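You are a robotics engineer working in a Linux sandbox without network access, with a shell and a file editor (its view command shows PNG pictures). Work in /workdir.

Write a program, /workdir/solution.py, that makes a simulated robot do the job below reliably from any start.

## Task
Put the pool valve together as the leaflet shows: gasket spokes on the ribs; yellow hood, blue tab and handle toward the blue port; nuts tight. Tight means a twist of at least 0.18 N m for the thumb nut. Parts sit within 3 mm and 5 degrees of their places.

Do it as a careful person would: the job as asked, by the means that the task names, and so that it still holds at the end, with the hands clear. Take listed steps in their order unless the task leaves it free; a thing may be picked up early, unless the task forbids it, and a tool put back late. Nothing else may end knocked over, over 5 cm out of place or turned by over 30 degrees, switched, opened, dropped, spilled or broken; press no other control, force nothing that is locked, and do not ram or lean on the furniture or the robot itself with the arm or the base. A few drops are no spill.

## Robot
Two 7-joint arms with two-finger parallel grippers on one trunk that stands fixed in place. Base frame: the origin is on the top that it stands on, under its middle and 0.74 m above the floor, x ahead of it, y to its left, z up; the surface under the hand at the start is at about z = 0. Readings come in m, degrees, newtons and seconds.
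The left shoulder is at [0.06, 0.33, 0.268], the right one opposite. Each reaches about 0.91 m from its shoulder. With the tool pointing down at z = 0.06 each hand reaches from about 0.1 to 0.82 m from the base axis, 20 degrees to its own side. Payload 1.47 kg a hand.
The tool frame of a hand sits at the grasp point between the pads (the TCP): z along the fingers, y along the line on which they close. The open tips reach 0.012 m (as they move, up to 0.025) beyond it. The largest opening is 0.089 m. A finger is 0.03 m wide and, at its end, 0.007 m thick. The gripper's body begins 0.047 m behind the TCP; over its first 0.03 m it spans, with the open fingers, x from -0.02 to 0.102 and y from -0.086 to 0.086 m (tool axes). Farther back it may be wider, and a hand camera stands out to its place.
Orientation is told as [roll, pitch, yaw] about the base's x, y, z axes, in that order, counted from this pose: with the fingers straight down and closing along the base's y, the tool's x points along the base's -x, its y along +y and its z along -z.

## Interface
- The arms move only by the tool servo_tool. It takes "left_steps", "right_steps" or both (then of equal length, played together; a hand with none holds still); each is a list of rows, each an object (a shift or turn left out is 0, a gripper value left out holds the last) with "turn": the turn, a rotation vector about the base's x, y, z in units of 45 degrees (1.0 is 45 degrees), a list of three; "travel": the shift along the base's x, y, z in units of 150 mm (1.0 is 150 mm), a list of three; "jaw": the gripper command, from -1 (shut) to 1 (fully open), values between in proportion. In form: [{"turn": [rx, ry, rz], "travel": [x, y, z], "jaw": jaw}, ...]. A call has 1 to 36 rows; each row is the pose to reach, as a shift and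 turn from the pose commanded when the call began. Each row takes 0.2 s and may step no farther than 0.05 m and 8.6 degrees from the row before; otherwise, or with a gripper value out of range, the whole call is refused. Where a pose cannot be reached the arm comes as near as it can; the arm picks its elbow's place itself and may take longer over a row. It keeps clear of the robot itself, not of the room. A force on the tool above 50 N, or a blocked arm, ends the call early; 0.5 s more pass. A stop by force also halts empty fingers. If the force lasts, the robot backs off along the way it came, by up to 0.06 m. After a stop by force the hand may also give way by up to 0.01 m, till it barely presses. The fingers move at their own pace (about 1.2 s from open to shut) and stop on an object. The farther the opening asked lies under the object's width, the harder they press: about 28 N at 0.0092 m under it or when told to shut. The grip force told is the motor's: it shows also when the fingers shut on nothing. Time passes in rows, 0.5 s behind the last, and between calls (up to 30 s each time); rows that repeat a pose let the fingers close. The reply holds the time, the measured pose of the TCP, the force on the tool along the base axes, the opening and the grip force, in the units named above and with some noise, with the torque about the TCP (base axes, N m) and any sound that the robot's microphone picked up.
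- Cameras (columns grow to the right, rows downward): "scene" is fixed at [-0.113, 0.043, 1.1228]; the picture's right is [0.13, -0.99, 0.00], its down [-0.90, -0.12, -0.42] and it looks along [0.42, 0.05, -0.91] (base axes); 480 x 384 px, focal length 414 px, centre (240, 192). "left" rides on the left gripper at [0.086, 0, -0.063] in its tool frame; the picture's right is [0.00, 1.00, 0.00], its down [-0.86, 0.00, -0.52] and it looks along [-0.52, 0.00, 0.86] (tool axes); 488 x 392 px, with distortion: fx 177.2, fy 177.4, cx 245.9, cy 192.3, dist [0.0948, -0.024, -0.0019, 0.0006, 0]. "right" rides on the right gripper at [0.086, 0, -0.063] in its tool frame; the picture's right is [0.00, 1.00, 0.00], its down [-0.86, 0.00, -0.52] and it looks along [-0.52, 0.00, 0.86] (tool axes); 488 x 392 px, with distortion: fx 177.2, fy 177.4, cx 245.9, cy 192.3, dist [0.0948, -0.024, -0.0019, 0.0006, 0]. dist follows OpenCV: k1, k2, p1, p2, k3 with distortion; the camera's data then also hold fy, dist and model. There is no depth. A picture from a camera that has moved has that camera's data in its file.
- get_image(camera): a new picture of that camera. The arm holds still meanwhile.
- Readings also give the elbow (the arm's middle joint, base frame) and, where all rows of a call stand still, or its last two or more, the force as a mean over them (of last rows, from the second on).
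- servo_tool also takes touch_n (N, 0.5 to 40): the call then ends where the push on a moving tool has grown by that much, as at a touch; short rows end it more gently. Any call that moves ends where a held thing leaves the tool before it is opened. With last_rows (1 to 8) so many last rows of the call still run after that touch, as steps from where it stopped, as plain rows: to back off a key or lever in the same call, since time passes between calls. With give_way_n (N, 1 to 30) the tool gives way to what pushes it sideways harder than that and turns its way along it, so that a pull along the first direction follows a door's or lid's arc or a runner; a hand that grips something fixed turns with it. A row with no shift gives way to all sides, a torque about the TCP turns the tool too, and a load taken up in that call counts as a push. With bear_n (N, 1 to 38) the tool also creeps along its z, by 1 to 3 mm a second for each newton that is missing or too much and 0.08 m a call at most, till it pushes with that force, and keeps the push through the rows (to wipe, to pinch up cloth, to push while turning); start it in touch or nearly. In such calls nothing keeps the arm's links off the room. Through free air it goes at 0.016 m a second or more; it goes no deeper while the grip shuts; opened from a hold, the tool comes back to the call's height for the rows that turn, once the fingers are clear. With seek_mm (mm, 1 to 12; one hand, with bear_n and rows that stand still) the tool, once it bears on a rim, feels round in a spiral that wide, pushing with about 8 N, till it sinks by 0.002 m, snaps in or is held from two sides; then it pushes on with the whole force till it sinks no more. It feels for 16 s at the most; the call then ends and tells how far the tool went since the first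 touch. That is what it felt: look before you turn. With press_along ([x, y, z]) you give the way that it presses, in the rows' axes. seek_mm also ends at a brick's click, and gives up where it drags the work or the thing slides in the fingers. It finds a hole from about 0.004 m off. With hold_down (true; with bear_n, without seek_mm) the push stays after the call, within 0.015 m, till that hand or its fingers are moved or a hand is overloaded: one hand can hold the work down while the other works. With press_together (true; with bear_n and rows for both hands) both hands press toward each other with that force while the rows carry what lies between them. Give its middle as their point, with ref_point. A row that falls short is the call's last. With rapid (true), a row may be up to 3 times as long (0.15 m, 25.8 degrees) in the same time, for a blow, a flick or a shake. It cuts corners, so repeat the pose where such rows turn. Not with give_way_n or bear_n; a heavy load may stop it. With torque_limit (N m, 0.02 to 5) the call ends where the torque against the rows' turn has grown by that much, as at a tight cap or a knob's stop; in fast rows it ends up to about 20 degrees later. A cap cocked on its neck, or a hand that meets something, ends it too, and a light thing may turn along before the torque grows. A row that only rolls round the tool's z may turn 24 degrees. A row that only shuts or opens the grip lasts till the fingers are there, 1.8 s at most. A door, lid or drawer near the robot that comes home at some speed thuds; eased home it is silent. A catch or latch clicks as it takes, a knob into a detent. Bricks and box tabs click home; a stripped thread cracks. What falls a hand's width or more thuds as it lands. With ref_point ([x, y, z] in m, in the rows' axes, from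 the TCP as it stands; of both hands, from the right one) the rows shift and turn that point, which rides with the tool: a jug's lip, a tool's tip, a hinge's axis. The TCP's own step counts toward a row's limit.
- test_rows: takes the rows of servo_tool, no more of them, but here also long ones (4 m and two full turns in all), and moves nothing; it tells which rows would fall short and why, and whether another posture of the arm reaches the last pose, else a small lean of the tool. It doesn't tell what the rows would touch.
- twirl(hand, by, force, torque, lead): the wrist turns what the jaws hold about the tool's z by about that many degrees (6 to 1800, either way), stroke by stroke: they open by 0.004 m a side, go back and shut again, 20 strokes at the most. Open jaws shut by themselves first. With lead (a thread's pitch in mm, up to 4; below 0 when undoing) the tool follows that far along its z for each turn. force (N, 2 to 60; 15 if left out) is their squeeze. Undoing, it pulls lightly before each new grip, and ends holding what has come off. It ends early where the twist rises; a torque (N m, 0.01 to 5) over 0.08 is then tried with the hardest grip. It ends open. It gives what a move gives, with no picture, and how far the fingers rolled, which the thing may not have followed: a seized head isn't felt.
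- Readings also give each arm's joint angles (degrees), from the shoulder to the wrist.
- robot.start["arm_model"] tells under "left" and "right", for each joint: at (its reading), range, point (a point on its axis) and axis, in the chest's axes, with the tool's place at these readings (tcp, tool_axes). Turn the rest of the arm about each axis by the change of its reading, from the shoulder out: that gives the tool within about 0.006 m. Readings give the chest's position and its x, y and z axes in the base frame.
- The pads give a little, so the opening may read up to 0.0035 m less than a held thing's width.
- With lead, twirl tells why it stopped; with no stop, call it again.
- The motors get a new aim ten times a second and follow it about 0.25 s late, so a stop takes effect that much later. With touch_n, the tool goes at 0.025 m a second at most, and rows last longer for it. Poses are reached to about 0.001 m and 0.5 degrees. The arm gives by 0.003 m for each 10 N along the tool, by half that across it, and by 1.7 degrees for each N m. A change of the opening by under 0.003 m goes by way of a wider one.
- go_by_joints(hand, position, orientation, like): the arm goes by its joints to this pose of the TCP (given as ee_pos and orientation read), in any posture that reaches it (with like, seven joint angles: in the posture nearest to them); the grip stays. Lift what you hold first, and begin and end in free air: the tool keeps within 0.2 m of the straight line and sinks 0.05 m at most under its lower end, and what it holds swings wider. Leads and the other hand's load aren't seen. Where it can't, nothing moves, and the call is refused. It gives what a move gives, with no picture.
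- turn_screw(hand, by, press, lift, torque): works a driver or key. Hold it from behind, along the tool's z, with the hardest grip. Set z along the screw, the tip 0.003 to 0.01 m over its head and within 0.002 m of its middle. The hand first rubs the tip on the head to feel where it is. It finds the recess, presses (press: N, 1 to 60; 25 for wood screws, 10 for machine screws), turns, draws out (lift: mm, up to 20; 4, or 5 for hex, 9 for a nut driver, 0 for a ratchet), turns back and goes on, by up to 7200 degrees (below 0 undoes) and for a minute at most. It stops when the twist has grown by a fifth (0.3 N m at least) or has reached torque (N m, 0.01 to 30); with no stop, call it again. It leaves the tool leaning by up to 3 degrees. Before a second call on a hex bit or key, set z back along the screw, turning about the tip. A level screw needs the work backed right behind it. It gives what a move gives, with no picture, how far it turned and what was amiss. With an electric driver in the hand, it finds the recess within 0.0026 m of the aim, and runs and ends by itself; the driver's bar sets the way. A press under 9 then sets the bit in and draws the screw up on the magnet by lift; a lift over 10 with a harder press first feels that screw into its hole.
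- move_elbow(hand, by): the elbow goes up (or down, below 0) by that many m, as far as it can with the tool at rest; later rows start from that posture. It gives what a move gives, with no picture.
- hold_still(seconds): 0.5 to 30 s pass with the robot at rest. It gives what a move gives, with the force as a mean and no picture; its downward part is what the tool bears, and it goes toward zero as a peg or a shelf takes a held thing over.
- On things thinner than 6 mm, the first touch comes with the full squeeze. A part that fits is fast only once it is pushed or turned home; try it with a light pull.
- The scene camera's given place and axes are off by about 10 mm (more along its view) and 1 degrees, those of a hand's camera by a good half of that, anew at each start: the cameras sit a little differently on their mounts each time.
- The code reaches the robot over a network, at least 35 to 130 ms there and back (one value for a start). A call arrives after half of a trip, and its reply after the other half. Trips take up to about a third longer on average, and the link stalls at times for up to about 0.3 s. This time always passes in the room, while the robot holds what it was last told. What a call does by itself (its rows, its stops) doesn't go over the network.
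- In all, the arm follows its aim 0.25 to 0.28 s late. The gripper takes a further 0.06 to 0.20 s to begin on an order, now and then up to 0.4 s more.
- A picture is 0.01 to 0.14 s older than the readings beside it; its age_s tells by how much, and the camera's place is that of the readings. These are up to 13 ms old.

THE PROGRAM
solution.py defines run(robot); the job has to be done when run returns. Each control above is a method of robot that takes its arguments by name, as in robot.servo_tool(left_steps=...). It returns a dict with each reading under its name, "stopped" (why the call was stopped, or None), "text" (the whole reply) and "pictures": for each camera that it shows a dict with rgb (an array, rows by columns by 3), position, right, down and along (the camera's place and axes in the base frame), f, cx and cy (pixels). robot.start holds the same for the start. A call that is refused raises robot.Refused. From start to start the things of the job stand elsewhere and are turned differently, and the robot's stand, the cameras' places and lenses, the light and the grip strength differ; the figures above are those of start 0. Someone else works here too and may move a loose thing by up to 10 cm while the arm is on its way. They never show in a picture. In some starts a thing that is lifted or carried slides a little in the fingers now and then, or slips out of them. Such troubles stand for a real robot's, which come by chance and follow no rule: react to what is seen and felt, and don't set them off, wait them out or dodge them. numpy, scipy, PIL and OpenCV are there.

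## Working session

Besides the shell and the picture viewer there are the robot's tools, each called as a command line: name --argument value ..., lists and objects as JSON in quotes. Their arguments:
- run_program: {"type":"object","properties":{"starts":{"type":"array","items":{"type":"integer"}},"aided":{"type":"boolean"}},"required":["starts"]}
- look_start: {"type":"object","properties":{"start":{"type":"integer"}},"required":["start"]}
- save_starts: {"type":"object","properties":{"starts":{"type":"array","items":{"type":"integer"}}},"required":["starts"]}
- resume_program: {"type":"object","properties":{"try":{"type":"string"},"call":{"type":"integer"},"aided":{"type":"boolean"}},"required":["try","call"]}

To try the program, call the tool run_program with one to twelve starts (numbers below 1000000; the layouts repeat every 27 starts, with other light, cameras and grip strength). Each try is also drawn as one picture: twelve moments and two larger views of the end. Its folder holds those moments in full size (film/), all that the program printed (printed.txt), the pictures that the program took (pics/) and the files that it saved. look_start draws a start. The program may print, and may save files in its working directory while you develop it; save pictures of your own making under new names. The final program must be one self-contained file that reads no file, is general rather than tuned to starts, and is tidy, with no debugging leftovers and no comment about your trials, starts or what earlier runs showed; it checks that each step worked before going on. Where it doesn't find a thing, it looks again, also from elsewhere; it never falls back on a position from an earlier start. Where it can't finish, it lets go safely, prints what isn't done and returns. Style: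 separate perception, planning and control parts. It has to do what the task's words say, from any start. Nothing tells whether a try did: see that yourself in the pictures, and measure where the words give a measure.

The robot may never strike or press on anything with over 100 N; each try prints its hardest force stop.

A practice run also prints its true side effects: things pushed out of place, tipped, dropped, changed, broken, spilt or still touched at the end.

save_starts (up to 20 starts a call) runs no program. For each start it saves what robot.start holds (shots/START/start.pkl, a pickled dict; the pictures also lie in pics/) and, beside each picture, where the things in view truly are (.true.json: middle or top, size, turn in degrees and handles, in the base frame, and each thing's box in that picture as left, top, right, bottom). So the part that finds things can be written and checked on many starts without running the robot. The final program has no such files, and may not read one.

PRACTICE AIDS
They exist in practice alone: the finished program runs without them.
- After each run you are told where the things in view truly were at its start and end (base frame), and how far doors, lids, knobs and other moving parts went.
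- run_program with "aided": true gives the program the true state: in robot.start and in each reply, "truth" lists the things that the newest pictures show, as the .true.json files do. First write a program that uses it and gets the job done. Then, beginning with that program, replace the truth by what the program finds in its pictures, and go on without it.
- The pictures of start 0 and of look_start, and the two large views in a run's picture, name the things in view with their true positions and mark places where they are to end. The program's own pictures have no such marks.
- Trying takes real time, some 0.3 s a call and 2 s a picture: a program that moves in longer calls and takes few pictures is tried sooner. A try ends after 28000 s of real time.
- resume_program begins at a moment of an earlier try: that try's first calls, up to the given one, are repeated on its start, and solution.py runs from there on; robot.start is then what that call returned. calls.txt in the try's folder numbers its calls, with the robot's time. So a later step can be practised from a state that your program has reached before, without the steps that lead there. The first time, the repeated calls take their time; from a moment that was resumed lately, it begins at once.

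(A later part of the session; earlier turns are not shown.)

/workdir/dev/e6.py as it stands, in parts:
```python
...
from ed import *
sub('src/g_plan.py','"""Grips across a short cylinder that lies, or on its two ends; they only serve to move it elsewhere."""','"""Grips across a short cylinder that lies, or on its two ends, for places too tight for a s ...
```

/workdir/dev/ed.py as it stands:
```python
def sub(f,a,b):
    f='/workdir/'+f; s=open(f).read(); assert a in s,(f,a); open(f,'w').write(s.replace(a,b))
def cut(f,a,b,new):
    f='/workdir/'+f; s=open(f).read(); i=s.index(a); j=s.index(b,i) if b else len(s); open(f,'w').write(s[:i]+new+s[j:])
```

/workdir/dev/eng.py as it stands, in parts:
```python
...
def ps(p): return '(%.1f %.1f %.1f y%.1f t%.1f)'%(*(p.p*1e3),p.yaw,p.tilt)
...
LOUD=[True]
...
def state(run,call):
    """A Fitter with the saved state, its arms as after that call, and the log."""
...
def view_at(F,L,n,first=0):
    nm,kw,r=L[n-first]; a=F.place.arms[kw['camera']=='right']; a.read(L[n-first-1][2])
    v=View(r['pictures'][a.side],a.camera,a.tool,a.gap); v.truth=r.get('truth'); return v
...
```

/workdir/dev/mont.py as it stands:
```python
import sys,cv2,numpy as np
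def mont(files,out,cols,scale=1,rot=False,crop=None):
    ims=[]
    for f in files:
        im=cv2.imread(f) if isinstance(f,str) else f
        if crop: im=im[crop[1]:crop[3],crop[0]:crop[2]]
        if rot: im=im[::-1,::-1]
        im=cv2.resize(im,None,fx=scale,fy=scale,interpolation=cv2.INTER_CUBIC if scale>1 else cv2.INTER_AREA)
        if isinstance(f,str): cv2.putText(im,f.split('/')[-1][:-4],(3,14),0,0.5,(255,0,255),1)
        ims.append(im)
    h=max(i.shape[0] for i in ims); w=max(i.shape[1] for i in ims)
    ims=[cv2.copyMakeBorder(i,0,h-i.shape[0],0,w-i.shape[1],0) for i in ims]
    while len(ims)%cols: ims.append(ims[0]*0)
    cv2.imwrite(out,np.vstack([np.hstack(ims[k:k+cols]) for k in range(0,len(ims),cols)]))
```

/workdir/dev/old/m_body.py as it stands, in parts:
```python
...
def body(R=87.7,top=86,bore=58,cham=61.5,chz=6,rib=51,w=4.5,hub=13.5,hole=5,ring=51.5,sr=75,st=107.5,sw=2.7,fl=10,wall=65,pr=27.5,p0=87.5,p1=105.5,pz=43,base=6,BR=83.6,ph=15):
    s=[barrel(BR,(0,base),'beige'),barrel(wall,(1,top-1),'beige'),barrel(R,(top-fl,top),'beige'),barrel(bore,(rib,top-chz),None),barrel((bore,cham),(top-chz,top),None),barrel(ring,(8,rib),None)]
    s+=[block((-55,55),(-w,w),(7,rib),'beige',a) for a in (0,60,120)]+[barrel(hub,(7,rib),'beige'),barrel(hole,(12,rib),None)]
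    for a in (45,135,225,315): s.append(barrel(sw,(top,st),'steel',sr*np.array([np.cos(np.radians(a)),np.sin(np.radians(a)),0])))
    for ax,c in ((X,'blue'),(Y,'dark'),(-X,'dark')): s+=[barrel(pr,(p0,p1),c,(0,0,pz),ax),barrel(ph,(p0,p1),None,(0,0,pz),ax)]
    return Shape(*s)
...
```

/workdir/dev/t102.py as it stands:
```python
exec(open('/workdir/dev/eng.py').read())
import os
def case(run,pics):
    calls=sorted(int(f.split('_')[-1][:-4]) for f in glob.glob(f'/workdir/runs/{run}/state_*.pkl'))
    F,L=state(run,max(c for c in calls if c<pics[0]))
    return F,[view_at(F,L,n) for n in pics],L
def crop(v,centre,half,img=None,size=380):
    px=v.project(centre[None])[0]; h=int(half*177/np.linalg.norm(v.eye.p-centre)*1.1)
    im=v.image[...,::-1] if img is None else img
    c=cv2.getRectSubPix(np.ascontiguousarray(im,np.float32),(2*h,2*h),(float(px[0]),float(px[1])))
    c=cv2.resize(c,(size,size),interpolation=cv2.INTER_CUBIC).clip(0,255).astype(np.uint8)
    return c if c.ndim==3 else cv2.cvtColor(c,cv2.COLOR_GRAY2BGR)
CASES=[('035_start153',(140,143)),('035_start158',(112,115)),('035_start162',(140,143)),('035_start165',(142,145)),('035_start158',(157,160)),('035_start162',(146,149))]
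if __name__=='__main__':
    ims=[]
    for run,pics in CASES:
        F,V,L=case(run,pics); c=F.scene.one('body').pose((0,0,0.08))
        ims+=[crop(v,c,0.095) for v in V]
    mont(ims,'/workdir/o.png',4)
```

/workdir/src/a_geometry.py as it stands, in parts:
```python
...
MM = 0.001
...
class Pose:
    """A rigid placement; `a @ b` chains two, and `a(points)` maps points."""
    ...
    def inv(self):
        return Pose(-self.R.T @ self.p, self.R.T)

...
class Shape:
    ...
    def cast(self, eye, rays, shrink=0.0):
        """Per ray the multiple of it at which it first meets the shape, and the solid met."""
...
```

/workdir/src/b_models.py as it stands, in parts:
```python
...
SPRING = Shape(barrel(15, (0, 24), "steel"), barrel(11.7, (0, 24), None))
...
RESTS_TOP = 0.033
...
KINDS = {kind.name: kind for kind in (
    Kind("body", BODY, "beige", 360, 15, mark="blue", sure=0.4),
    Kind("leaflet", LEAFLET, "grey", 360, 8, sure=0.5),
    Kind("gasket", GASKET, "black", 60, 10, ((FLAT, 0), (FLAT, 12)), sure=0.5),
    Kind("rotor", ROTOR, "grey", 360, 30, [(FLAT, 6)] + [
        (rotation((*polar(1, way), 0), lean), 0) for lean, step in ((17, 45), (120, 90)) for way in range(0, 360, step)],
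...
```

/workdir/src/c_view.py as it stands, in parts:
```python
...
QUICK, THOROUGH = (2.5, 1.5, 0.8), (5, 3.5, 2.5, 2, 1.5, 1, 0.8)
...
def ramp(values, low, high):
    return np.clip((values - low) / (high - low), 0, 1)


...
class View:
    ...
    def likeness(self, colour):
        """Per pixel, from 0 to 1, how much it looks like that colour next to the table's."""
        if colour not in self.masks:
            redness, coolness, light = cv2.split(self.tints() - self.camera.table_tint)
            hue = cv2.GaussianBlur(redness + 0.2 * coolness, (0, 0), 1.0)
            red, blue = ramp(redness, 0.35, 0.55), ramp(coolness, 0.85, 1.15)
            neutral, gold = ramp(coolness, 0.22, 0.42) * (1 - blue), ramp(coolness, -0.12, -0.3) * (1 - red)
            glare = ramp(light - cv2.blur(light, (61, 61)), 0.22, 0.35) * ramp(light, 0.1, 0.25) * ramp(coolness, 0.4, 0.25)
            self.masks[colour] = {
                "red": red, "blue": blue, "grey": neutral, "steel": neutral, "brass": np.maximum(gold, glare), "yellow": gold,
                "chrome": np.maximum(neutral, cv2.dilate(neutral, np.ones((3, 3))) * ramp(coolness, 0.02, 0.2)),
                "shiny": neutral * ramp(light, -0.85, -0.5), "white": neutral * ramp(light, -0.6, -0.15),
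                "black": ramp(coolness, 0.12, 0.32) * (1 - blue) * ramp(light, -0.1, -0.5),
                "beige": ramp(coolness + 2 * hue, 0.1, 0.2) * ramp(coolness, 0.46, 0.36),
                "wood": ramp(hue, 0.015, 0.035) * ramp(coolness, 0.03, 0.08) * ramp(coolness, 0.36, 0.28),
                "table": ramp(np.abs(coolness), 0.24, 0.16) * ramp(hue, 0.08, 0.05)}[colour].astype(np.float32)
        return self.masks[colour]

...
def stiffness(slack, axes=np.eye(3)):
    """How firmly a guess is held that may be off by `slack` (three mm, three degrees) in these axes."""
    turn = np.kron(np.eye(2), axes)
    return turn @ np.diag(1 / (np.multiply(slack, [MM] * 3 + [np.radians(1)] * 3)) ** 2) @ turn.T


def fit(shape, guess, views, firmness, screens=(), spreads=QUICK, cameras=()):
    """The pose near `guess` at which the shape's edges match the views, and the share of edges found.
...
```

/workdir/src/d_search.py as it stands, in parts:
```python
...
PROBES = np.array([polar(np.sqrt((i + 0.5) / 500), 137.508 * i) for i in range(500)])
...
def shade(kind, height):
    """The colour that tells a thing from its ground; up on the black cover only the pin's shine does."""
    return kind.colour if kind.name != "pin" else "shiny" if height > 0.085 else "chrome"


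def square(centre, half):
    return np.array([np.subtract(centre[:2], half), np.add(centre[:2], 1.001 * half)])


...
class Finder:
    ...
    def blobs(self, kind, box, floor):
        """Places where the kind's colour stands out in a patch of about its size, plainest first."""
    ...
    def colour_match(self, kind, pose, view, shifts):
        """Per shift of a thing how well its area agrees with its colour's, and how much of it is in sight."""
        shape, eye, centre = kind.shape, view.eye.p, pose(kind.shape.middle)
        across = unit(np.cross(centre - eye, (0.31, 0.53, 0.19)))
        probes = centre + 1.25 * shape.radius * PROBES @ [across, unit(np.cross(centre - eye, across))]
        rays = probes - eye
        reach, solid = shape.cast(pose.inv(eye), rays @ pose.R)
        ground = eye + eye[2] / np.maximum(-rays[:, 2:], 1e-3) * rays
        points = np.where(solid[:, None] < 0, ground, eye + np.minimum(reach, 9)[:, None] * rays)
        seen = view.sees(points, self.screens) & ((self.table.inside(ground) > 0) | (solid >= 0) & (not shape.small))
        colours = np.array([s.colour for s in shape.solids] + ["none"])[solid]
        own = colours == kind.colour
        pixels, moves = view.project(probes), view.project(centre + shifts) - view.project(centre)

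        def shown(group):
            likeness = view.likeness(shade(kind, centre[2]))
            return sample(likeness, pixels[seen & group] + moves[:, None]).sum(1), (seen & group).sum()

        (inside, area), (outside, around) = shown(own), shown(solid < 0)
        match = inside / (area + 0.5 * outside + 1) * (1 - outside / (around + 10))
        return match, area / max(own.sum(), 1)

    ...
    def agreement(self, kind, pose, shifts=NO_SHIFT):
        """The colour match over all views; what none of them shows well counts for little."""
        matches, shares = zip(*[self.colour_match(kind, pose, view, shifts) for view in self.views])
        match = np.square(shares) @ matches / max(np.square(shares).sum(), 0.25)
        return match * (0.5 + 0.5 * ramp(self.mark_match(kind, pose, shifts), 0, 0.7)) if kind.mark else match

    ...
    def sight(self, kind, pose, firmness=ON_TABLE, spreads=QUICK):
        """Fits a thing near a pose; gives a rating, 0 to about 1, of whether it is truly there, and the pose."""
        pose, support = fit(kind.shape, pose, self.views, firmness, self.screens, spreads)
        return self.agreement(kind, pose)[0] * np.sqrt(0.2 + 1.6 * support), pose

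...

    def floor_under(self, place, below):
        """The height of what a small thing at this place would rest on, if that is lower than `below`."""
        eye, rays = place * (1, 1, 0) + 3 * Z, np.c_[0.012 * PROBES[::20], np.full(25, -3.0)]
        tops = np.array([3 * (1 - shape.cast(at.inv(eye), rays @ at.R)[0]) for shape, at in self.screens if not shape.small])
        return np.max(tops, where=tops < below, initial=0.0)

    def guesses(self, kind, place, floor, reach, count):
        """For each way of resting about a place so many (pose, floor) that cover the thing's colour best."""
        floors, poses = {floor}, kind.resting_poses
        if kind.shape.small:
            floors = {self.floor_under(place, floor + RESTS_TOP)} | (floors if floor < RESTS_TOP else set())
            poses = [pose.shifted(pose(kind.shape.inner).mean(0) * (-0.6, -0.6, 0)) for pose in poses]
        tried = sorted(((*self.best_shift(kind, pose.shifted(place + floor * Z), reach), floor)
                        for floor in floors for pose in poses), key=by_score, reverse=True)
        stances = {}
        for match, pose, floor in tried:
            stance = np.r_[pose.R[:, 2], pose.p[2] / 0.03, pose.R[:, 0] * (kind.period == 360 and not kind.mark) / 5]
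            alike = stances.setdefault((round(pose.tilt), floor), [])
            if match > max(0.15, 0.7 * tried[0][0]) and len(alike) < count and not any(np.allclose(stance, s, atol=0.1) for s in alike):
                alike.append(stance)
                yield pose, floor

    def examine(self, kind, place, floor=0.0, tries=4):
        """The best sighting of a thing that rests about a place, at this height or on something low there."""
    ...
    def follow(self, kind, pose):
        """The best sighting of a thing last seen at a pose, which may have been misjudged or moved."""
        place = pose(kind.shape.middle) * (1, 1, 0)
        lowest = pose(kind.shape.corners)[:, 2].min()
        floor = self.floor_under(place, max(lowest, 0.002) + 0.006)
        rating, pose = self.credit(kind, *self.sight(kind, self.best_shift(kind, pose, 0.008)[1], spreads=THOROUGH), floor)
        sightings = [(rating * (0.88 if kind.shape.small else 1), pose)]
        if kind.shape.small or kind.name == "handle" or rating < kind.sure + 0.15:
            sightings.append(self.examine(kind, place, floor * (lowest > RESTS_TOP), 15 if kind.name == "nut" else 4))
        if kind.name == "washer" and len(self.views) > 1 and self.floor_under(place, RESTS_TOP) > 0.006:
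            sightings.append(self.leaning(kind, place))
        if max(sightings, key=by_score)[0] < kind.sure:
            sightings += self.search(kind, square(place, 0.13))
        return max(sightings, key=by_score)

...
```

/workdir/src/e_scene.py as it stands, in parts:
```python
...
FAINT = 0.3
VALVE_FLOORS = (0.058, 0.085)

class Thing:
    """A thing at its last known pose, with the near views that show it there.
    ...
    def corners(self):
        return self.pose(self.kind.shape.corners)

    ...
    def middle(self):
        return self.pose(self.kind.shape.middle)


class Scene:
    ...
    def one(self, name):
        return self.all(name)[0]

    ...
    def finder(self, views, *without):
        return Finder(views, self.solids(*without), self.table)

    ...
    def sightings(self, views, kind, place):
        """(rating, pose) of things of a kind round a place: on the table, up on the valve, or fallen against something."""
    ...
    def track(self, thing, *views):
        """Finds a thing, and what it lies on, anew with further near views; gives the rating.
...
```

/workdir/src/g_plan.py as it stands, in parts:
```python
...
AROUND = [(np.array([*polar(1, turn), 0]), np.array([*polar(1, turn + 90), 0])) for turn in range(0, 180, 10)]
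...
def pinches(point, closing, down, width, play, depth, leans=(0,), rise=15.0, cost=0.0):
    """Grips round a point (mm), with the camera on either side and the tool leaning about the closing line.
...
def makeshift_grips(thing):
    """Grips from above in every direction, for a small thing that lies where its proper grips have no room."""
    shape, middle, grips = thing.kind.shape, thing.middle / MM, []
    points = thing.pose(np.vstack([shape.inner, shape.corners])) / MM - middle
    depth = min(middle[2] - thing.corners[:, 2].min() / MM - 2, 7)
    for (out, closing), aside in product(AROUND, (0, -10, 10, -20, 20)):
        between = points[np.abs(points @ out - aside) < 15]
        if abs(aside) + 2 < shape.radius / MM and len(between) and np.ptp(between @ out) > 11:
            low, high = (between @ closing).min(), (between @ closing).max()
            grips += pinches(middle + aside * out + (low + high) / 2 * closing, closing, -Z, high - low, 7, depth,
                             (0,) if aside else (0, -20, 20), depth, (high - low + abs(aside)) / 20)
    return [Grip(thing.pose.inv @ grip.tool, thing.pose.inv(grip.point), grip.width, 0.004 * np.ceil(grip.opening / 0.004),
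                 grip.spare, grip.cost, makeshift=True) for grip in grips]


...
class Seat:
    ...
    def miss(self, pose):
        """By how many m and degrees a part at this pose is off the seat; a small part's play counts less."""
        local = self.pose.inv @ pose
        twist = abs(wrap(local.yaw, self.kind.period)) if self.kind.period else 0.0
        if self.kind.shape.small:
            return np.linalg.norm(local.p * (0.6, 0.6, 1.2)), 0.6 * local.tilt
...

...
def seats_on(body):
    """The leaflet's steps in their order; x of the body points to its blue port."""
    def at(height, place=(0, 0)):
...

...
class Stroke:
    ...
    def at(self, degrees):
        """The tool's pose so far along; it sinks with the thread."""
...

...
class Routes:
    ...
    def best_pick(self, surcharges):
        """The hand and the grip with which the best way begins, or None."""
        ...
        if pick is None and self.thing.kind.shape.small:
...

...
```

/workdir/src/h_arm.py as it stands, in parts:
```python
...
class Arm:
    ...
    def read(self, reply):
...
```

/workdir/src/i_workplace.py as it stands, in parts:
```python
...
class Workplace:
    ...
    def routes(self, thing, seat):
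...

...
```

View /workdir/o.png

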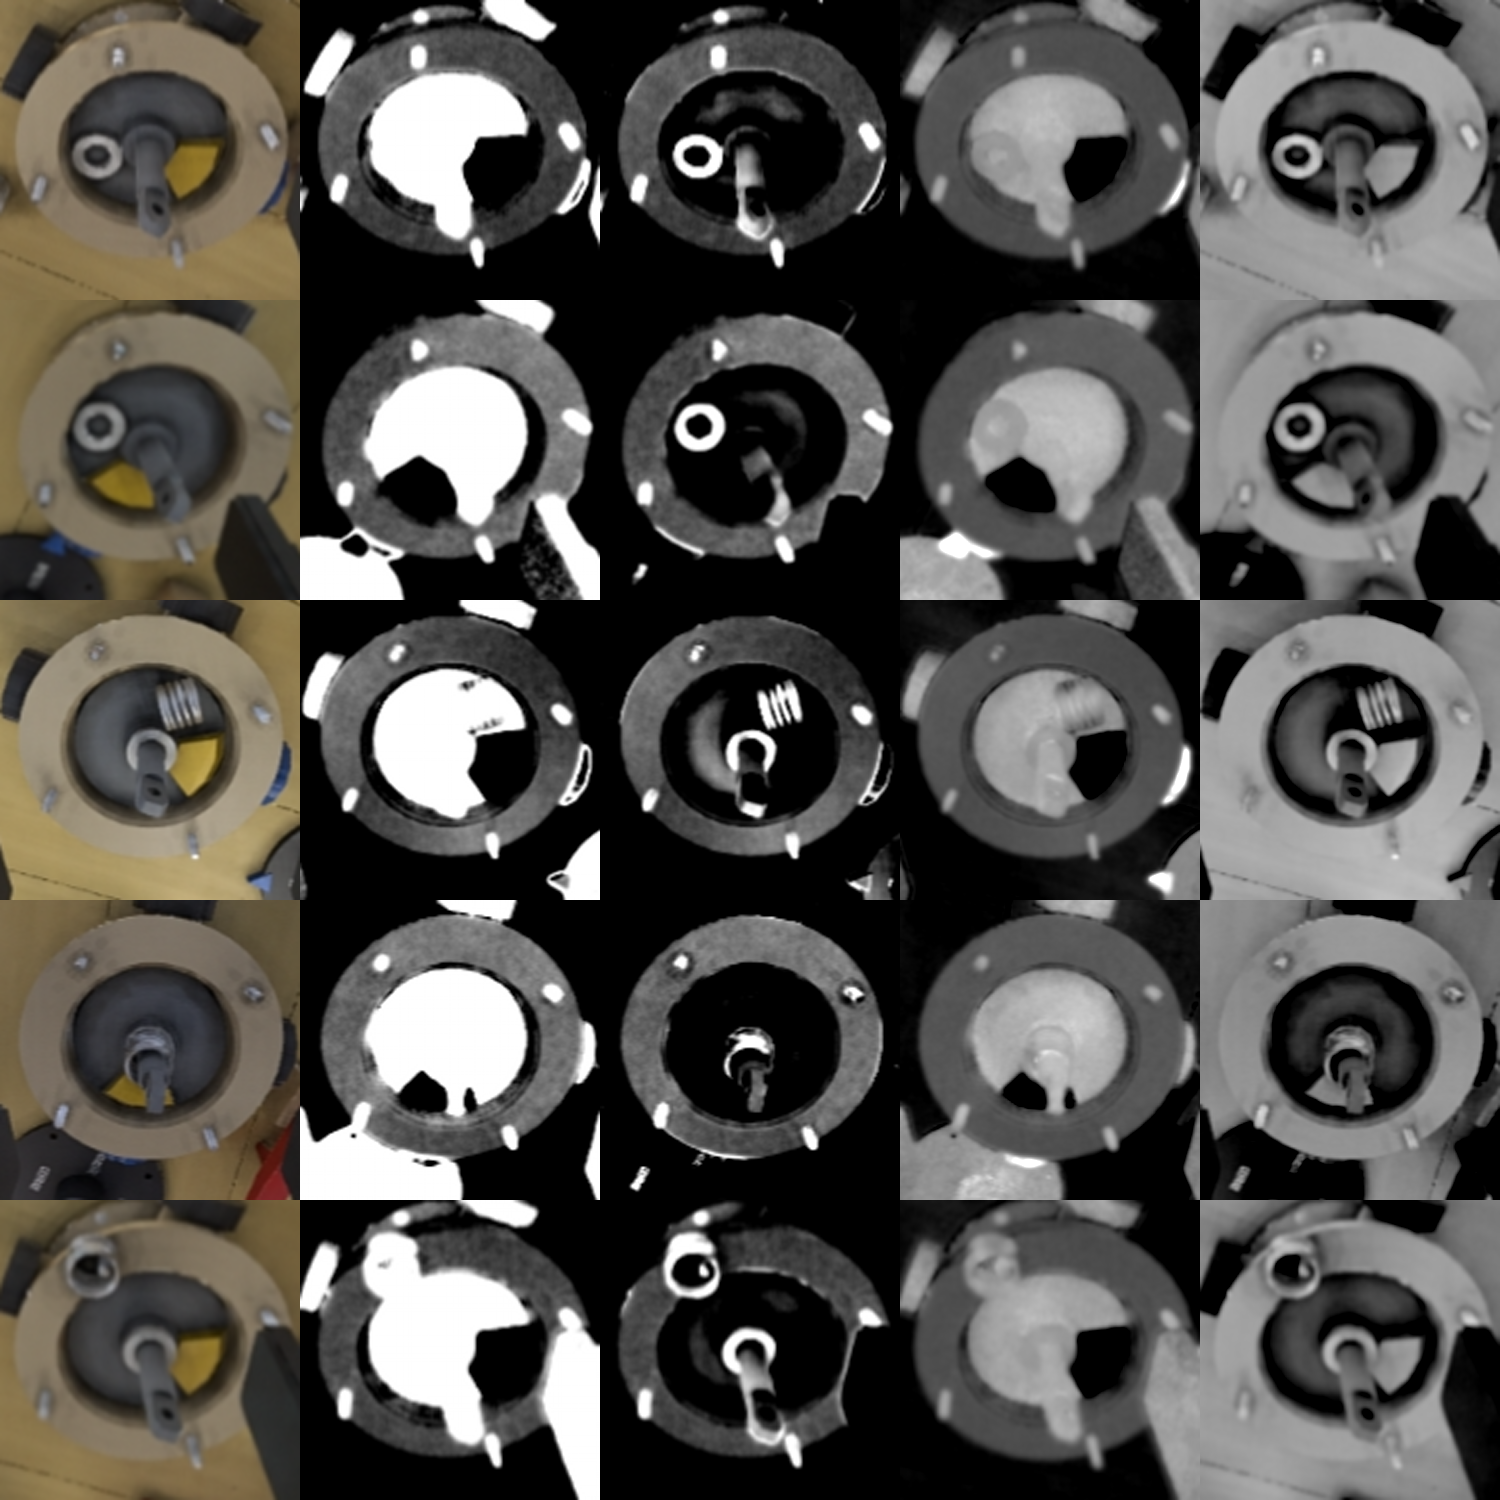

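```bash
cd /workdir && cat > /tmp/e.py <<'EOF'
import sys; sys.path.append('dev')
from ed import sub
sub('src/c_view.py','''            glare = ramp(''','''            bright = ramp(coolness, 0.32, 0.42) * (1 - blue) * ramp(light, -0.55, -0.2)
            glare = ramp(''')
sub('src/c_view.py','''                "black": ramp(''','''                "bright": bright, "coiled": cv2.morphologyEx(bright, cv2.MORPH_CLOSE, np.ones((5, 5))),
                "black": ramp(''')
sub('src/d_search.py','''    """The colour that tells a thing from its ground; up on the black cover only the pin's shine does."""
    return kind.colour if kind.name != "pin" else "shiny" if height > 0.085 else "chrome"
''','''    """The colour that tells a thing from its ground; up on the grey rotor or the black cover only its shine does."""
    if kind.name == "pin":
        return "shiny" if height > 0.085 else "chrome"
    return {"washer": "bright", "spring": "coiled"}.get(kind.name, kind.colour) if height > 0.06 else kind.colour
''')
sub('src/d_search.py','''        ground = eye + eye[2] / np.maximum(-rays[:, 2:], 1e-3) * rays
''','''        lowest = pose(shape.corners)[:, 2].min()
        floor = lowest + 2 * MM if shape.small and lowest > RESTS_TOP else 0.0
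        ground = eye + (eye[2] - floor) / np.maximum(-rays[:, 2:], 1e-3) * rays
''')
sub('src/d_search.py','''    def floor_under(self, place, below):
        """The height of what a small thing at this place would rest on, if that is lower than `below`."""
        eye, rays = place * (1, 1, 0) + 3 * Z, np.c_[0.012 * PROBES[::20], np.full(25, -3.0)]
        tops = np.array([3 * (1 - shape.cast(at.inv(eye), rays @ at.R)[0]) for shape, at in self.screens if not shape.small])
        return np.max(tops, where=tops < below, initial=0.0)
''','''    def floors_under(self, place, below):
        """The heights, rising and lower than `below`, of what a small thing at this place would rest on."""
        eye, rays = place * (1, 1, 0) + 3 * Z, np.c_[0.012 * PROBES[::20], np.full(25, -3.0)]
        tops = np.array([3 * (1 - shape.cast(at.inv(eye), rays @ at.R)[0]) for shape, at in self.screens
                         if not shape.small or at.p[2] > RESTS_TOP])
        return np.sort(np.max(tops, axis=0, where=tops < below, initial=0.0)).round(4)
''')
sub('src/d_search.py','''            floors = {self.floor_under(place, floor + RESTS_TOP)} | (floors if floor < RESTS_TOP else set())
''','''            under = self.floors_under(place, floor + RESTS_TOP)
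            floors = {floor, under[-1]} if floor < RESTS_TOP else {under[len(under) // 2], under[-1]}
''')
sub('src/d_search.py','''floor = self.floor_under(place, max(lowest, 0.002) + 0.006)''','''floor = self.floors_under(place, max(lowest, 0.002) + 0.006)[-1]''')
sub('src/d_search.py','''self.floor_under(place, RESTS_TOP) > 0.006''','''self.floors_under(place, RESTS_TOP)[-1] > 0.006''')
EOF
python3 /tmp/e.py
cat > dev/t104.py <<'EOF'
exec(open('/workdir/dev/t102.py').read().split("if __name__")[0])
def terr(v,kind,pose):
    T=v.truth; T=T.get('things',[]) if isinstance(T,dict) else T
    c=[t for t in T if t['name'].split()[-1]==kind.name]
    if not c: return ''
    m=pose(kind.shape.middle); t=min(c,key=lambda t:np.linalg.norm(t['centre']-m)); return 'err %s true t%.0f'%(np.round((m-t['centre'])*1e3,1),t['tilt'])
C=[('035_start153','washer',(140,143),[(146,149),(222,225)],[]),('035_start158','washer',(112,115),[],[(118,121)]),
   ('035_start162','spring',(140,143),[(233,236),(253,256),(261,264)],[(146,149),(152,155),(170,173),(239,242)]),
   ('035_start165','spring',(142,145),[(148,151),(236,239)],[(242,245)]),('035_start158','spring',(157,160),[(164,167),(237,240)],[])]
if __name__=='__main__':
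  for run,name,first,others,tracks in C:
    F,V,L=case(run,first); sc=F.scene; k=KINDS[name]; sc.things.remove(sc.one(name)); body=sc.one('body')
    best=None
    for pics in [first]+others:
        V=[view_at(F,L,n) for n in pics]; t=time.time()
        r,p=max(sc.sightings(V,k,body.middle),key=by_score,default=(0,Pose())); print(run,name,pics,'%.2f'%r,ps(p),terr(V[1],k,p),'%.1fs'%(time.time()-t))
        best=best or p
    th=Thing(k,best); sc.things.append(th)
    for pics in tracks:
        V=[view_at(F,L,n) for n in pics]; th.views=[]; LOUD[0]=False; r=sc.track(th,*V); LOUD[0]=True; print('    track',pics,'%.2f'%r,ps(th.pose),terr(V[1],k,th.pose))
    seat=[s for s in seats_on(body.pose) if s.kind is k][0]
    t=time.time(); print('    pick',F.place.routes(th,seat).best_pick({a:0 for a in F.arms}) is not None,'%.1fs'%(time.time()-t))
EOF
OPENBLAS_NUM_THREADS=1 python3 dev/t104.py
```

```text
035_start153 washer (140, 143) 0.19 (320.7 129.6 78.8 y22.4 t1.2) err [ 6.6  3.6 10.8] true t180 0.5s
035_start153 washer (146, 149) 0.25 (318.5 127.1 77.8 y-10.1 t0.4) err [4.5 1.1 9.8] true t180 0.3s
035_start153 washer (222, 225) 0.79 (314.0 126.5 68.9 y6.0 t0.3) err [0.  0.5 0.9] true t180 0.4s
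choose washer (320.7 129.6 78.8 y-0.0 t1.2) to_seat 2.412 right (321.1 127.8 107.5 y119.7 t165.7)
    pick True 1.0s
035_start158 washer (112, 115) 0.77 (303.4 -1.6 68.9 y-0.0 t0.3) err [-0.6  0.3  0.9] true t180 0.2s
    track (118, 121) 0.66 (304.0 -2.2 67.8 y-0.0 t0.8) err [-0.1 -0.1 -0.2] true t180
choose washer (304.0 -2.2 67.8 y-0.0 t0.8) to_seat 3.93 right (302.1 -1.8 97.7 y-179.6 t151.6)
    pick True 0.8s
035_start162 spring (140, 143) 0.67 (384.6 84.8 82.6 y-145.8 t89.0) err [-0.1  0.7 -0.1] true t90 1.8s
035_start162 spring (233, 236) 0.68 (370.9 104.2 82.4 y36.6 t90.0) err [ 0.1  0.5 -0.6] true t90 1.5s
035_start162 spring (253, 256) 0.69 (371.2 104.5 82.7 y34.8 t91.2) err [ 0.1  0.7 -0.6] true t90 2.2s
035_start162 spring (261, 264) 0.68 (371.6 104.8 82.4 y32.8 t90.9) err [ 0.1  0.7 -0.8] true t90 2.7s
    track (146, 149) 0.66 (371.4 104.3 82.2 y35.3 t89.6) err [ 0.3  0.5 -0.7] true t90
    track (152, 155) 0.55 (371.3 104.0 81.9 y35.3 t88.8) err [ 0.2  0.3 -0.9] true t90
    track (170, 173) 0.64 (371.4 103.7 81.4 y34.8 t88.5) err [ 0.3 -0.2 -1.3] true t90
    track (239, 242) 0.58 (371.1 104.4 81.9 y34.7 t88.9) err [-0.1  0.6 -0.8] true t90
    pick False 1.3s
035_start165 spring (142, 145) 0.24 (338.2 -99.6 80.6 y-6.0 t0.4) err [ 0.2  0.4 -3.4] true t0 2.2s
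035_start165 spring (148, 151) 0.10 (341.0 -100.8 84.2 y2.1 t2.0) err [ 2.7 -0.5  0.2] true t0 2.1s
035_start165 spring (236, 239) 0.57 (337.4 -99.7 79.9 y8.0 t1.6) err [-0.3  0.4 -4.1] true t0 2.7s
    track (242, 245) 0.42 (337.8 -100.2 83.8 y0.0 t2.2) err [ 0.3 -0.1 -0.2] true t0
choose spring (337.8 -100.2 83.8 y0.0 t2.2) to_seat 0.32 left (339.0 -100.0 114.6 y-0.0 t177.8)
    pick True 1.1s
035_start158 spring (157, 160) 0.54 (391.2 60.1 84.4 y17.8 t1.5) err [ 0.2 -0.2 -0.6] true t0 3.9s
035_start158 spring (164, 167) 0.39 (391.2 59.9 83.5 y4.6 t0.5) err [ 0.2 -0.2 -1.5] true t0 3.7s
035_start158 spring (237, 240) 0.25 (341.1 2.3 78.3 y-0.3 t0.5) err [-50.  -57.8  -6.7] true t0 2.2s
choose spring (391.2 60.1 84.4 y0.0 t1.5) to_seat 0.3021 left (391.3 59.4 115.2 y-80.0 t178.5)
    pick True 1.1s
```

```bash
cd /workdir && cat > dev/t105.py <<'EOF'
exec(open('/workdir/dev/t104.py').read().split("if __name__=='__main__':\n  for")[0])
F,V,L=case('035_start153',(140,143)); sc=F.scene; k=KINDS['washer']; sc.things.remove(sc.one('washer')); body=sc.one('body')
f=sc.finder(V)
for floor in (0.058,0.068,0.085):
    for pl in f.blobs(k,square(body.pose.p,0.1),floor)[:6]:
        r,p=f.examine(k,pl,floor); print(floor,pl*1e3,np.unique(f.floors_under(pl,floor+RESTS_TOP),return_counts=True),'%.2f'%r,ps(p))
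EOF
OPENBLAS_NUM_THREADS=1 python3 dev/t105.py
```

```text
0.058 [240.06 179.98   0.  ] (array([0.], dtype=float32), array([25])) 0.00 (240.1 180.0 0.0 y0.0 t0.0)
0.058 [404.06 159.98   0.  ] (array([0.  , 0.09], dtype=float32), array([13, 12])) 0.05 (402.2 160.1 84.8 y0.3 t0.6)
0.068 [324.06 131.98   0.  ] (array([0.07], dtype=float32), array([25])) 0.76 (314.4 126.7 69.0 y0.1 t0.4)
0.068 [308.06 115.98   0.  ] (array([0.07], dtype=float32), array([25])) 0.77 (314.4 126.7 69.0 y-0.3 t0.4)
0.068 [240.06 151.98   0.  ] (array([0.], dtype=float32), array([25])) 0.00 (240.1 152.0 0.0 y0.0 t0.0)
0.068 [372.06  95.98   0.  ] (array([0.07], dtype=float32), array([25])) 0.00 (372.1 96.0 0.0 y0.0 t0.0)
0.085 [332.06 123.98   0.  ] (array([0.07, 0.08], dtype=float32), array([22,  3])) 0.45 (320.7 129.6 78.8 y22.4 t1.2)
0.085 [284.06 151.98   0.  ] (array([0.09], dtype=float32), array([25])) 0.05 (283.8 139.3 84.6 y-2.3 t0.3)
0.085 [284.06  47.98   0.  ] (array([0.09, 0.11], dtype=float32), array([23,  2])) 0.04 (273.0 53.6 84.9 y0.1 t0.5)
0.085 [392.06 155.98   0.  ] (array([0.09, 0.11], dtype=float32), array([23,  2])) 0.05 (402.0 159.9 84.9 y1.4 t0.6)
0.085 [240.06 143.98   0.  ] (array([0.], dtype=float32), array([25])) 0.00 (240.1 144.0 0.0 y0.0 t0.0)
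0.085 [396.06  47.98   0.  ] (array([0.09, 0.11], dtype=float32), array([23,  2])) 0.06 (406.7 46.2 105.1 y-0.4 t0.6)
```

```bash
cd /workdir && cat > /tmp/e.py <<'EOF'
import sys; sys.path.append('dev')
from ed import sub
sub('src/e_scene.py','VALVE_FLOORS = (0.058, 0.085)','VALVE_FLOORS = (0.058, 0.068, 0.085)')
sub('src/g_plan.py','''    depth = min(middle[2] - thing.corners[:, 2].min() / MM - 2, 7)
    for (out, closing), aside in product(AROUND, (0, -10, 10, -20, 20)):
        between = points[np.abs(points @ out - aside) < 15]
        if abs(aside) + 2 < shape.radius / MM and len(between) and np.ptp(between @ out) > 11:
            low, high = (between @ closing).min(), (between @ closing).max()
            grips += pinches(middle + aside * out + (low + high) / 2 * closing, closing, -Z, high - low, 7, depth,
                             (0,) if aside else (0, -20, 20), depth, (high - low + abs(aside)) / 20)
''','''    deepest = min(-points[:, 2].min() - 2, 7)
    for (out, closing), aside, depth in product(AROUND, (0, -5, 5, -10, 10, -20, 20), (deepest, -4)):
        between = points[np.abs(points @ out - aside) < 15]
        reached = between[between[:, 2] > -depth + 5 * (depth < 0)]
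        if (abs(aside) + 2 < shape.radius / MM and len(reached) and np.ptp(reached @ out) > 11
                and np.ptp(reached @ closing) > np.ptp(between @ closing) - 1.5):
            low, high = (between @ closing).min(), (between @ closing).max()
            centre = middle + aside * out + (low + high) / 2 * closing
            grips += pinches(centre, closing, -Z, high - low, 7, depth, (0,) if aside or depth < 0 else (0, -20, 20),
                             abs(depth), (high - low + abs(aside) - depth) / 20)
''')
EOF
python3 /tmp/e.py;OPENBLAS_NUM_THREADS=1 python3 dev/t104.py 2>&1 | grep -v track
```

```text
035_start153 washer (140, 143) 0.76 (314.4 126.7 69.0 y0.1 t0.4) err [0.4 0.7 1. ] true t180 0.8s
035_start153 washer (146, 149) 0.82 (314.1 126.9 68.7 y3.0 t0.5) err [0.2 0.9 0.7] true t180 0.4s
035_start153 washer (222, 225) 0.79 (314.0 126.5 68.9 y6.0 t0.3) err [0.  0.5 0.9] true t180 0.6s
choose washer (314.4 126.7 69.0 y0.0 t0.4) to_seat 3.998 right (313.5 127.9 98.9 y130.0 t152.4)
    pick True 1.0s
035_start158 washer (112, 115) 0.77 (303.4 -1.7 68.9 y0.1 t0.3) err [-0.6  0.3  0.9] true t180 0.3s
choose washer (303.9 -2.2 67.8 y-0.0 t0.9) to_seat 3.93 right (302.1 -1.8 97.7 y-179.6 t151.6)
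    pick True 0.8s
035_start162 spring (140, 143) 0.67 (384.6 84.8 82.6 y-145.8 t89.0) err [-0.1  0.7 -0.1] true t90 3.2s
035_start162 spring (233, 236) 0.68 (370.9 104.2 82.4 y36.6 t90.0) err [ 0.1  0.5 -0.6] true t90 2.4s
035_start162 spring (253, 256) 0.69 (371.2 104.5 82.7 y34.8 t91.2) err [ 0.1  0.7 -0.6] true t90 3.2s
035_start162 spring (261, 264) 0.68 (371.6 104.8 82.4 y32.8 t90.9) err [ 0.1  0.7 -0.8] true t90 3.5s
choose spring (371.1 104.4 81.9 y34.7 t88.9) to_table_unturned 2.423 right (377.9 94.6 111.1 y30.0 t180.0)
    pick True 1.6s
035_start165 spring (142, 145) 0.24 (338.2 -99.6 80.6 y-6.0 t0.4) err [ 0.2  0.4 -3.4] true t0 2.3s
035_start165 spring (148, 151) 0.10 (341.0 -100.8 84.2 y2.1 t2.0) err [ 2.7 -0.5  0.2] true t0 2.5s
035_start165 spring (236, 239) 0.57 (337.4 -99.7 79.9 y8.0 t1.6) err [-0.3  0.4 -4.1] true t0 3.3s
choose spring (337.8 -100.2 83.8 y0.0 t2.2) to_seat 0.32 left (339.0 -100.0 114.6 y-0.0 t177.8)
    pick True 1.3s
035_start158 spring (157, 160) 0.54 (391.2 60.1 84.4 y17.8 t1.5) err [ 0.2 -0.2 -0.6] true t0 3.8s
035_start158 spring (164, 167) 0.39 (391.3 60.0 83.6 y-1.4 t0.8) err [ 0.3 -0.2 -1.4] true t0 4.3s
035_start158 spring (237, 240) 0.25 (341.1 2.3 78.3 y-0.3 t0.5) err [-50.  -57.8  -6.7] true t0 2.8s
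choose spring (391.2 60.1 84.4 y0.0 t1.5) to_seat 0.3021 left (391.3 59.4 115.2 y-80.0 t178.5)
    pick True 1.0s
```

```bash
cd /workdir && cat > dev/t106.py <<'EOF'
exec(open('/workdir/dev/eng.py').read())
import os
names=sys.argv[1].split(',')
for run in sorted(sum([glob.glob(f'/workdir/runs/{r}_*') for r in sys.argv[2:]],[])):
    run=os.path.basename(run); calls=sorted(int(f.split('_')[-1][:-4]) for f in glob.glob(f'/workdir/runs/{run}/state_*.pkl'))
    L=load(run); load_=load; load=lambda r:L; pic=None; out=[]; step=0
    for line in open(f'/workdir/runs/{run}/notes.txt'):
        w=line.split()
        if len(w)<3: continue
        if w[1]=='picture': pic=int(w[2])
        if w[1]=='STEP': step=int(w[2])
        if w[1]=='INSPECT' and w[2] in names and line.split('|')[0].split()[-1]=='1':
            F,_=state(run,max(c for c in calls if c<pic)); v=view_at(F,L,pic); sc=F.scene; seat=seats_on(sc.one('body').pose)[step]
            th=Thing(KINDS[w[2]],seat.pose)
            r,p=sc.finder([v]).sight(th.kind,seat.pose,stiffness((2,2,3,2,2,5)),THOROUGH)
            out.append('%s %.2f>%.2f'%(w[2][:3],float(w[3]),r))
    load=load_; print(run,' '.join(out),flush=True)
EOF
(OPENBLAS_NUM_THREADS=1 python3 dev/t106.py washer,spring,nut,pin 031 > /tmp/a.txt &  OPENBLAS_NUM_THREADS=1 python3 dev/t106.py washer,spring,nut,pin 032 > /tmp/b.txt; wait); cat /tmp/a.txt /tmp/b.txt
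```

```text
031_start115 was 0.93>0.89 spr 0.96>0.62 nut 0.89>0.91 nut 1.03>0.94 nut 0.91>0.91 nut 1.01>0.91 pin 0.77>0.58
031_start116 was 1.00>0.87 spr 1.01>0.61 nut 0.90>0.91 nut 0.85>0.86 nut 0.98>0.82 nut 0.95>0.97 pin 0.73>0.55
031_start117 was 0.96>0.89 spr 0.99>0.62 nut 1.03>0.92 nut 0.97>0.93 nut 1.02>1.01 nut 1.06>0.97 pin 0.75>0.61
031_start118 was 0.63>0.63 spr 0.90>0.58 nut 0.92>0.89 nut 0.96>0.86 nut 0.76>0.86 nut 0.85>0.85 pin 0.84>0.62
031_start119 was 0.94>0.86 spr 0.88>0.54 nut 0.91>0.86 nut 0.74>0.79 nut 0.68>0.76 nut 0.94>0.86 pin 0.70>0.54
031_start120 was 0.90>0.78 spr 0.93>0.62 nut 0.97>0.99 nut 0.82>0.83 nut 0.84>0.84 nut 0.97>0.98 pin 0.86>0.73
031_start121 was 0.98>0.89 spr 0.86>0.50 nut 0.97>0.91 nut 1.01>0.97 nut 1.06>0.89 nut 0.81>0.85 pin 0.98>0.70
031_start122 was 0.91>0.80 spr 0.99>0.48 nut 1.01>0.90 nut 0.93>0.93 nut 1.00>0.83 nut 0.87>0.81 pin 0.65>0.52
031_start123 was 0.79>0.75 spr 0.88>0.49 nut 0.88>0.86 nut 0.91>0.93 nut 0.94>0.98 nut 1.02>1.00 pin 0.75>0.56
031_start133 was 0.89>0.84 spr 0.96>0.57 nut 1.00>1.00 nut 0.80>0.81 nut 0.98>0.93 nut 0.94>0.93 pin 0.84>0.63
031_start134 was 0.92>0.83 spr 0.94>0.55 nut 0.94>0.84 nut 0.80>0.80 nut 0.86>0.86 nut 1.05>0.89 pin 0.88>0.65
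031_start138 was 1.03>0.90 spr 0.93>0.44 nut 0.87>0.90 nut 1.01>0.91 nut 0.77>0.80 nut 0.99>0.90 pin 0.71>0.59
032_start124 was 0.98>0.91 spr 0.93>0.50 nut 0.90>0.87 nut 0.89>0.90 nut 0.86>0.91 nut 0.86>0.86 pin 0.79>0.65
032_start125 was 0.76>0.75 spr 1.01>0.56 nut 0.99>0.92 nut 0.97>0.88 nut 0.88>0.84 nut 0.90>0.82 pin 0.70>0.54
032_start126 was 0.88>0.81 spr 0.95>0.56 nut 0.98>0.90 nut 0.97>0.91 nut 1.04>0.95 nut 0.95>0.90 pin 0.71>0.59
032_start127 was 1.00>0.83 spr 0.88>0.50 nut 0.92>0.84 nut 0.86>0.88 nut 0.84>0.85 nut 0.92>0.88 pin 0.75>0.51
032_start128 
032_start129 was 0.96>0.91 spr 0.93>0.48 nut 0.91>0.91 nut 0.99>0.90 nut 0.99>0.99 nut 0.84>0.90 pin 0.86>0.64
032_start130 was 0.89>0.84 spr 0.81>0.39 nut 0.64>0.88 nut 0.85>0.88 nut 0.78>0.79 nut 0.86>0.89 pin 0.74>0.61
032_start131 was 0.86>0.81 spr 0.91>0.51 nut 0.97>0.91 nut 1.03>0.88 nut 0.91>0.91 nut 0.97>0.96 pin 0.78>0.63
032_start132 was 0.82>0.80 spr 0.90>0.50 nut 0.75>0.86 nut 0.84>0.84 nut 0.80>0.83 nut 0.97>0.95 pin 0.79>0.66
032_start135 was 0.89>0.86 spr 0.97>0.64 nut 0.93>0.85 nut 0.94>0.92 nut 0.79>0.78 nut 0.97>0.97 pin 0.83>0.70
032_start136 was 0.85>0.81 spr 0.91>0.54 nut 0.97>0.99 nut 0.99>0.91 nut 0.73>0.76 nut 0.95>0.95 pin 0.78>0.63
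032_start137 was 0.80>0.78 spr 0.93>0.53 nut 0.76>0.83 nut 0.94>0.97 nut 1.05>0.91 nut 1.02>0.86 pin 0.81>0.67
```

```bash
cd /workdir && cat > dev/t107.py <<'EOF'
exec(open('/workdir/dev/t102.py').read().split("if __name__")[0])
ims=[]
for run,which in (('032_start130','spring'),('031_start138','spring'),('031_start122','spring'),('031_start115','spring'),('031_start115','washer'),('032_start130','washer'),('031_start122','washer'),('035_start162','spring')):
    for line in open(f'/workdir/runs/{run}/notes.txt'):
        w=line.split()
        if len(w)>2 and w[1]=='picture': pic=int(w[2])
        if len(w)>2 and w[1]=='INSPECT' and w[2]==which: break
    F,V,L=case(run,(pic,)); v=V[0]; sc=F.scene; seats=seats_on(sc.one('body').pose); seat=seats[3]; c=seat.pose((0,0,0.01))
    for n in ('washer','spring'): sc.things.remove(sc.one(n))
    sc.things.append(Thing(KINDS['washer'],seats[2].pose))
    f=sc.finder([v]); r,p=f.sight(seat.kind,seat.pose,stiffness((2,2,3,2,2,5)),THOROUGH)
    print(run,which,'%.2f'%r,f.agreement(seat.kind,p),fit(SPRING,p,[v],stiffness((2,2,3,2,2,5)),f.screens)[1],seat.miss(p))
    ims+=[crop(v,c,0.05,size=300),crop(v,c,0.05,255*v.likeness('coiled'),300)]
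mont(ims,'/workdir/o.png',4)
EOF
OPENBLAS_NUM_THREADS=1 python3 dev/t107.py
```

```text
032_start130 spring 0.39 [0.39] 0.46835512652545336 (np.float64(0.003361814991314617), np.float64(1.2909058524390171))
031_start138 spring 0.44 [0.45] 0.4981684615397928 (np.float64(0.0015109846873654585), np.float64(3.109434127113874))
031_start122 spring 0.48 [0.46] 0.5628482888596672 (np.float64(0.002053818244248809), np.float64(0.7843342807886748))
031_start115 spring 0.62 [0.63] 0.4896030598299134 (np.float64(0.0020570241485620244), np.float64(0.07074581944728785))
031_start115 washer 0.15 [0.21] 0.17604858559438366 (np.float64(0.0018755348961904616), np.float64(0.8324284386500744))
032_start130 washer 0.47 [0.57] 0.32633483989221035 (np.float64(0.0035428056562496553), np.float64(3.7704988119555254))
031_start122 washer 0.42 [0.53] 0.3215961988367415 (np.float64(0.0032473197852152533), np.float64(3.2974391431381593))
035_start162 spring 0.35 [0.44] 0.2933424150129586 (np.float64(0.003937238271535162), np.float64(0.41395701451760675))
```

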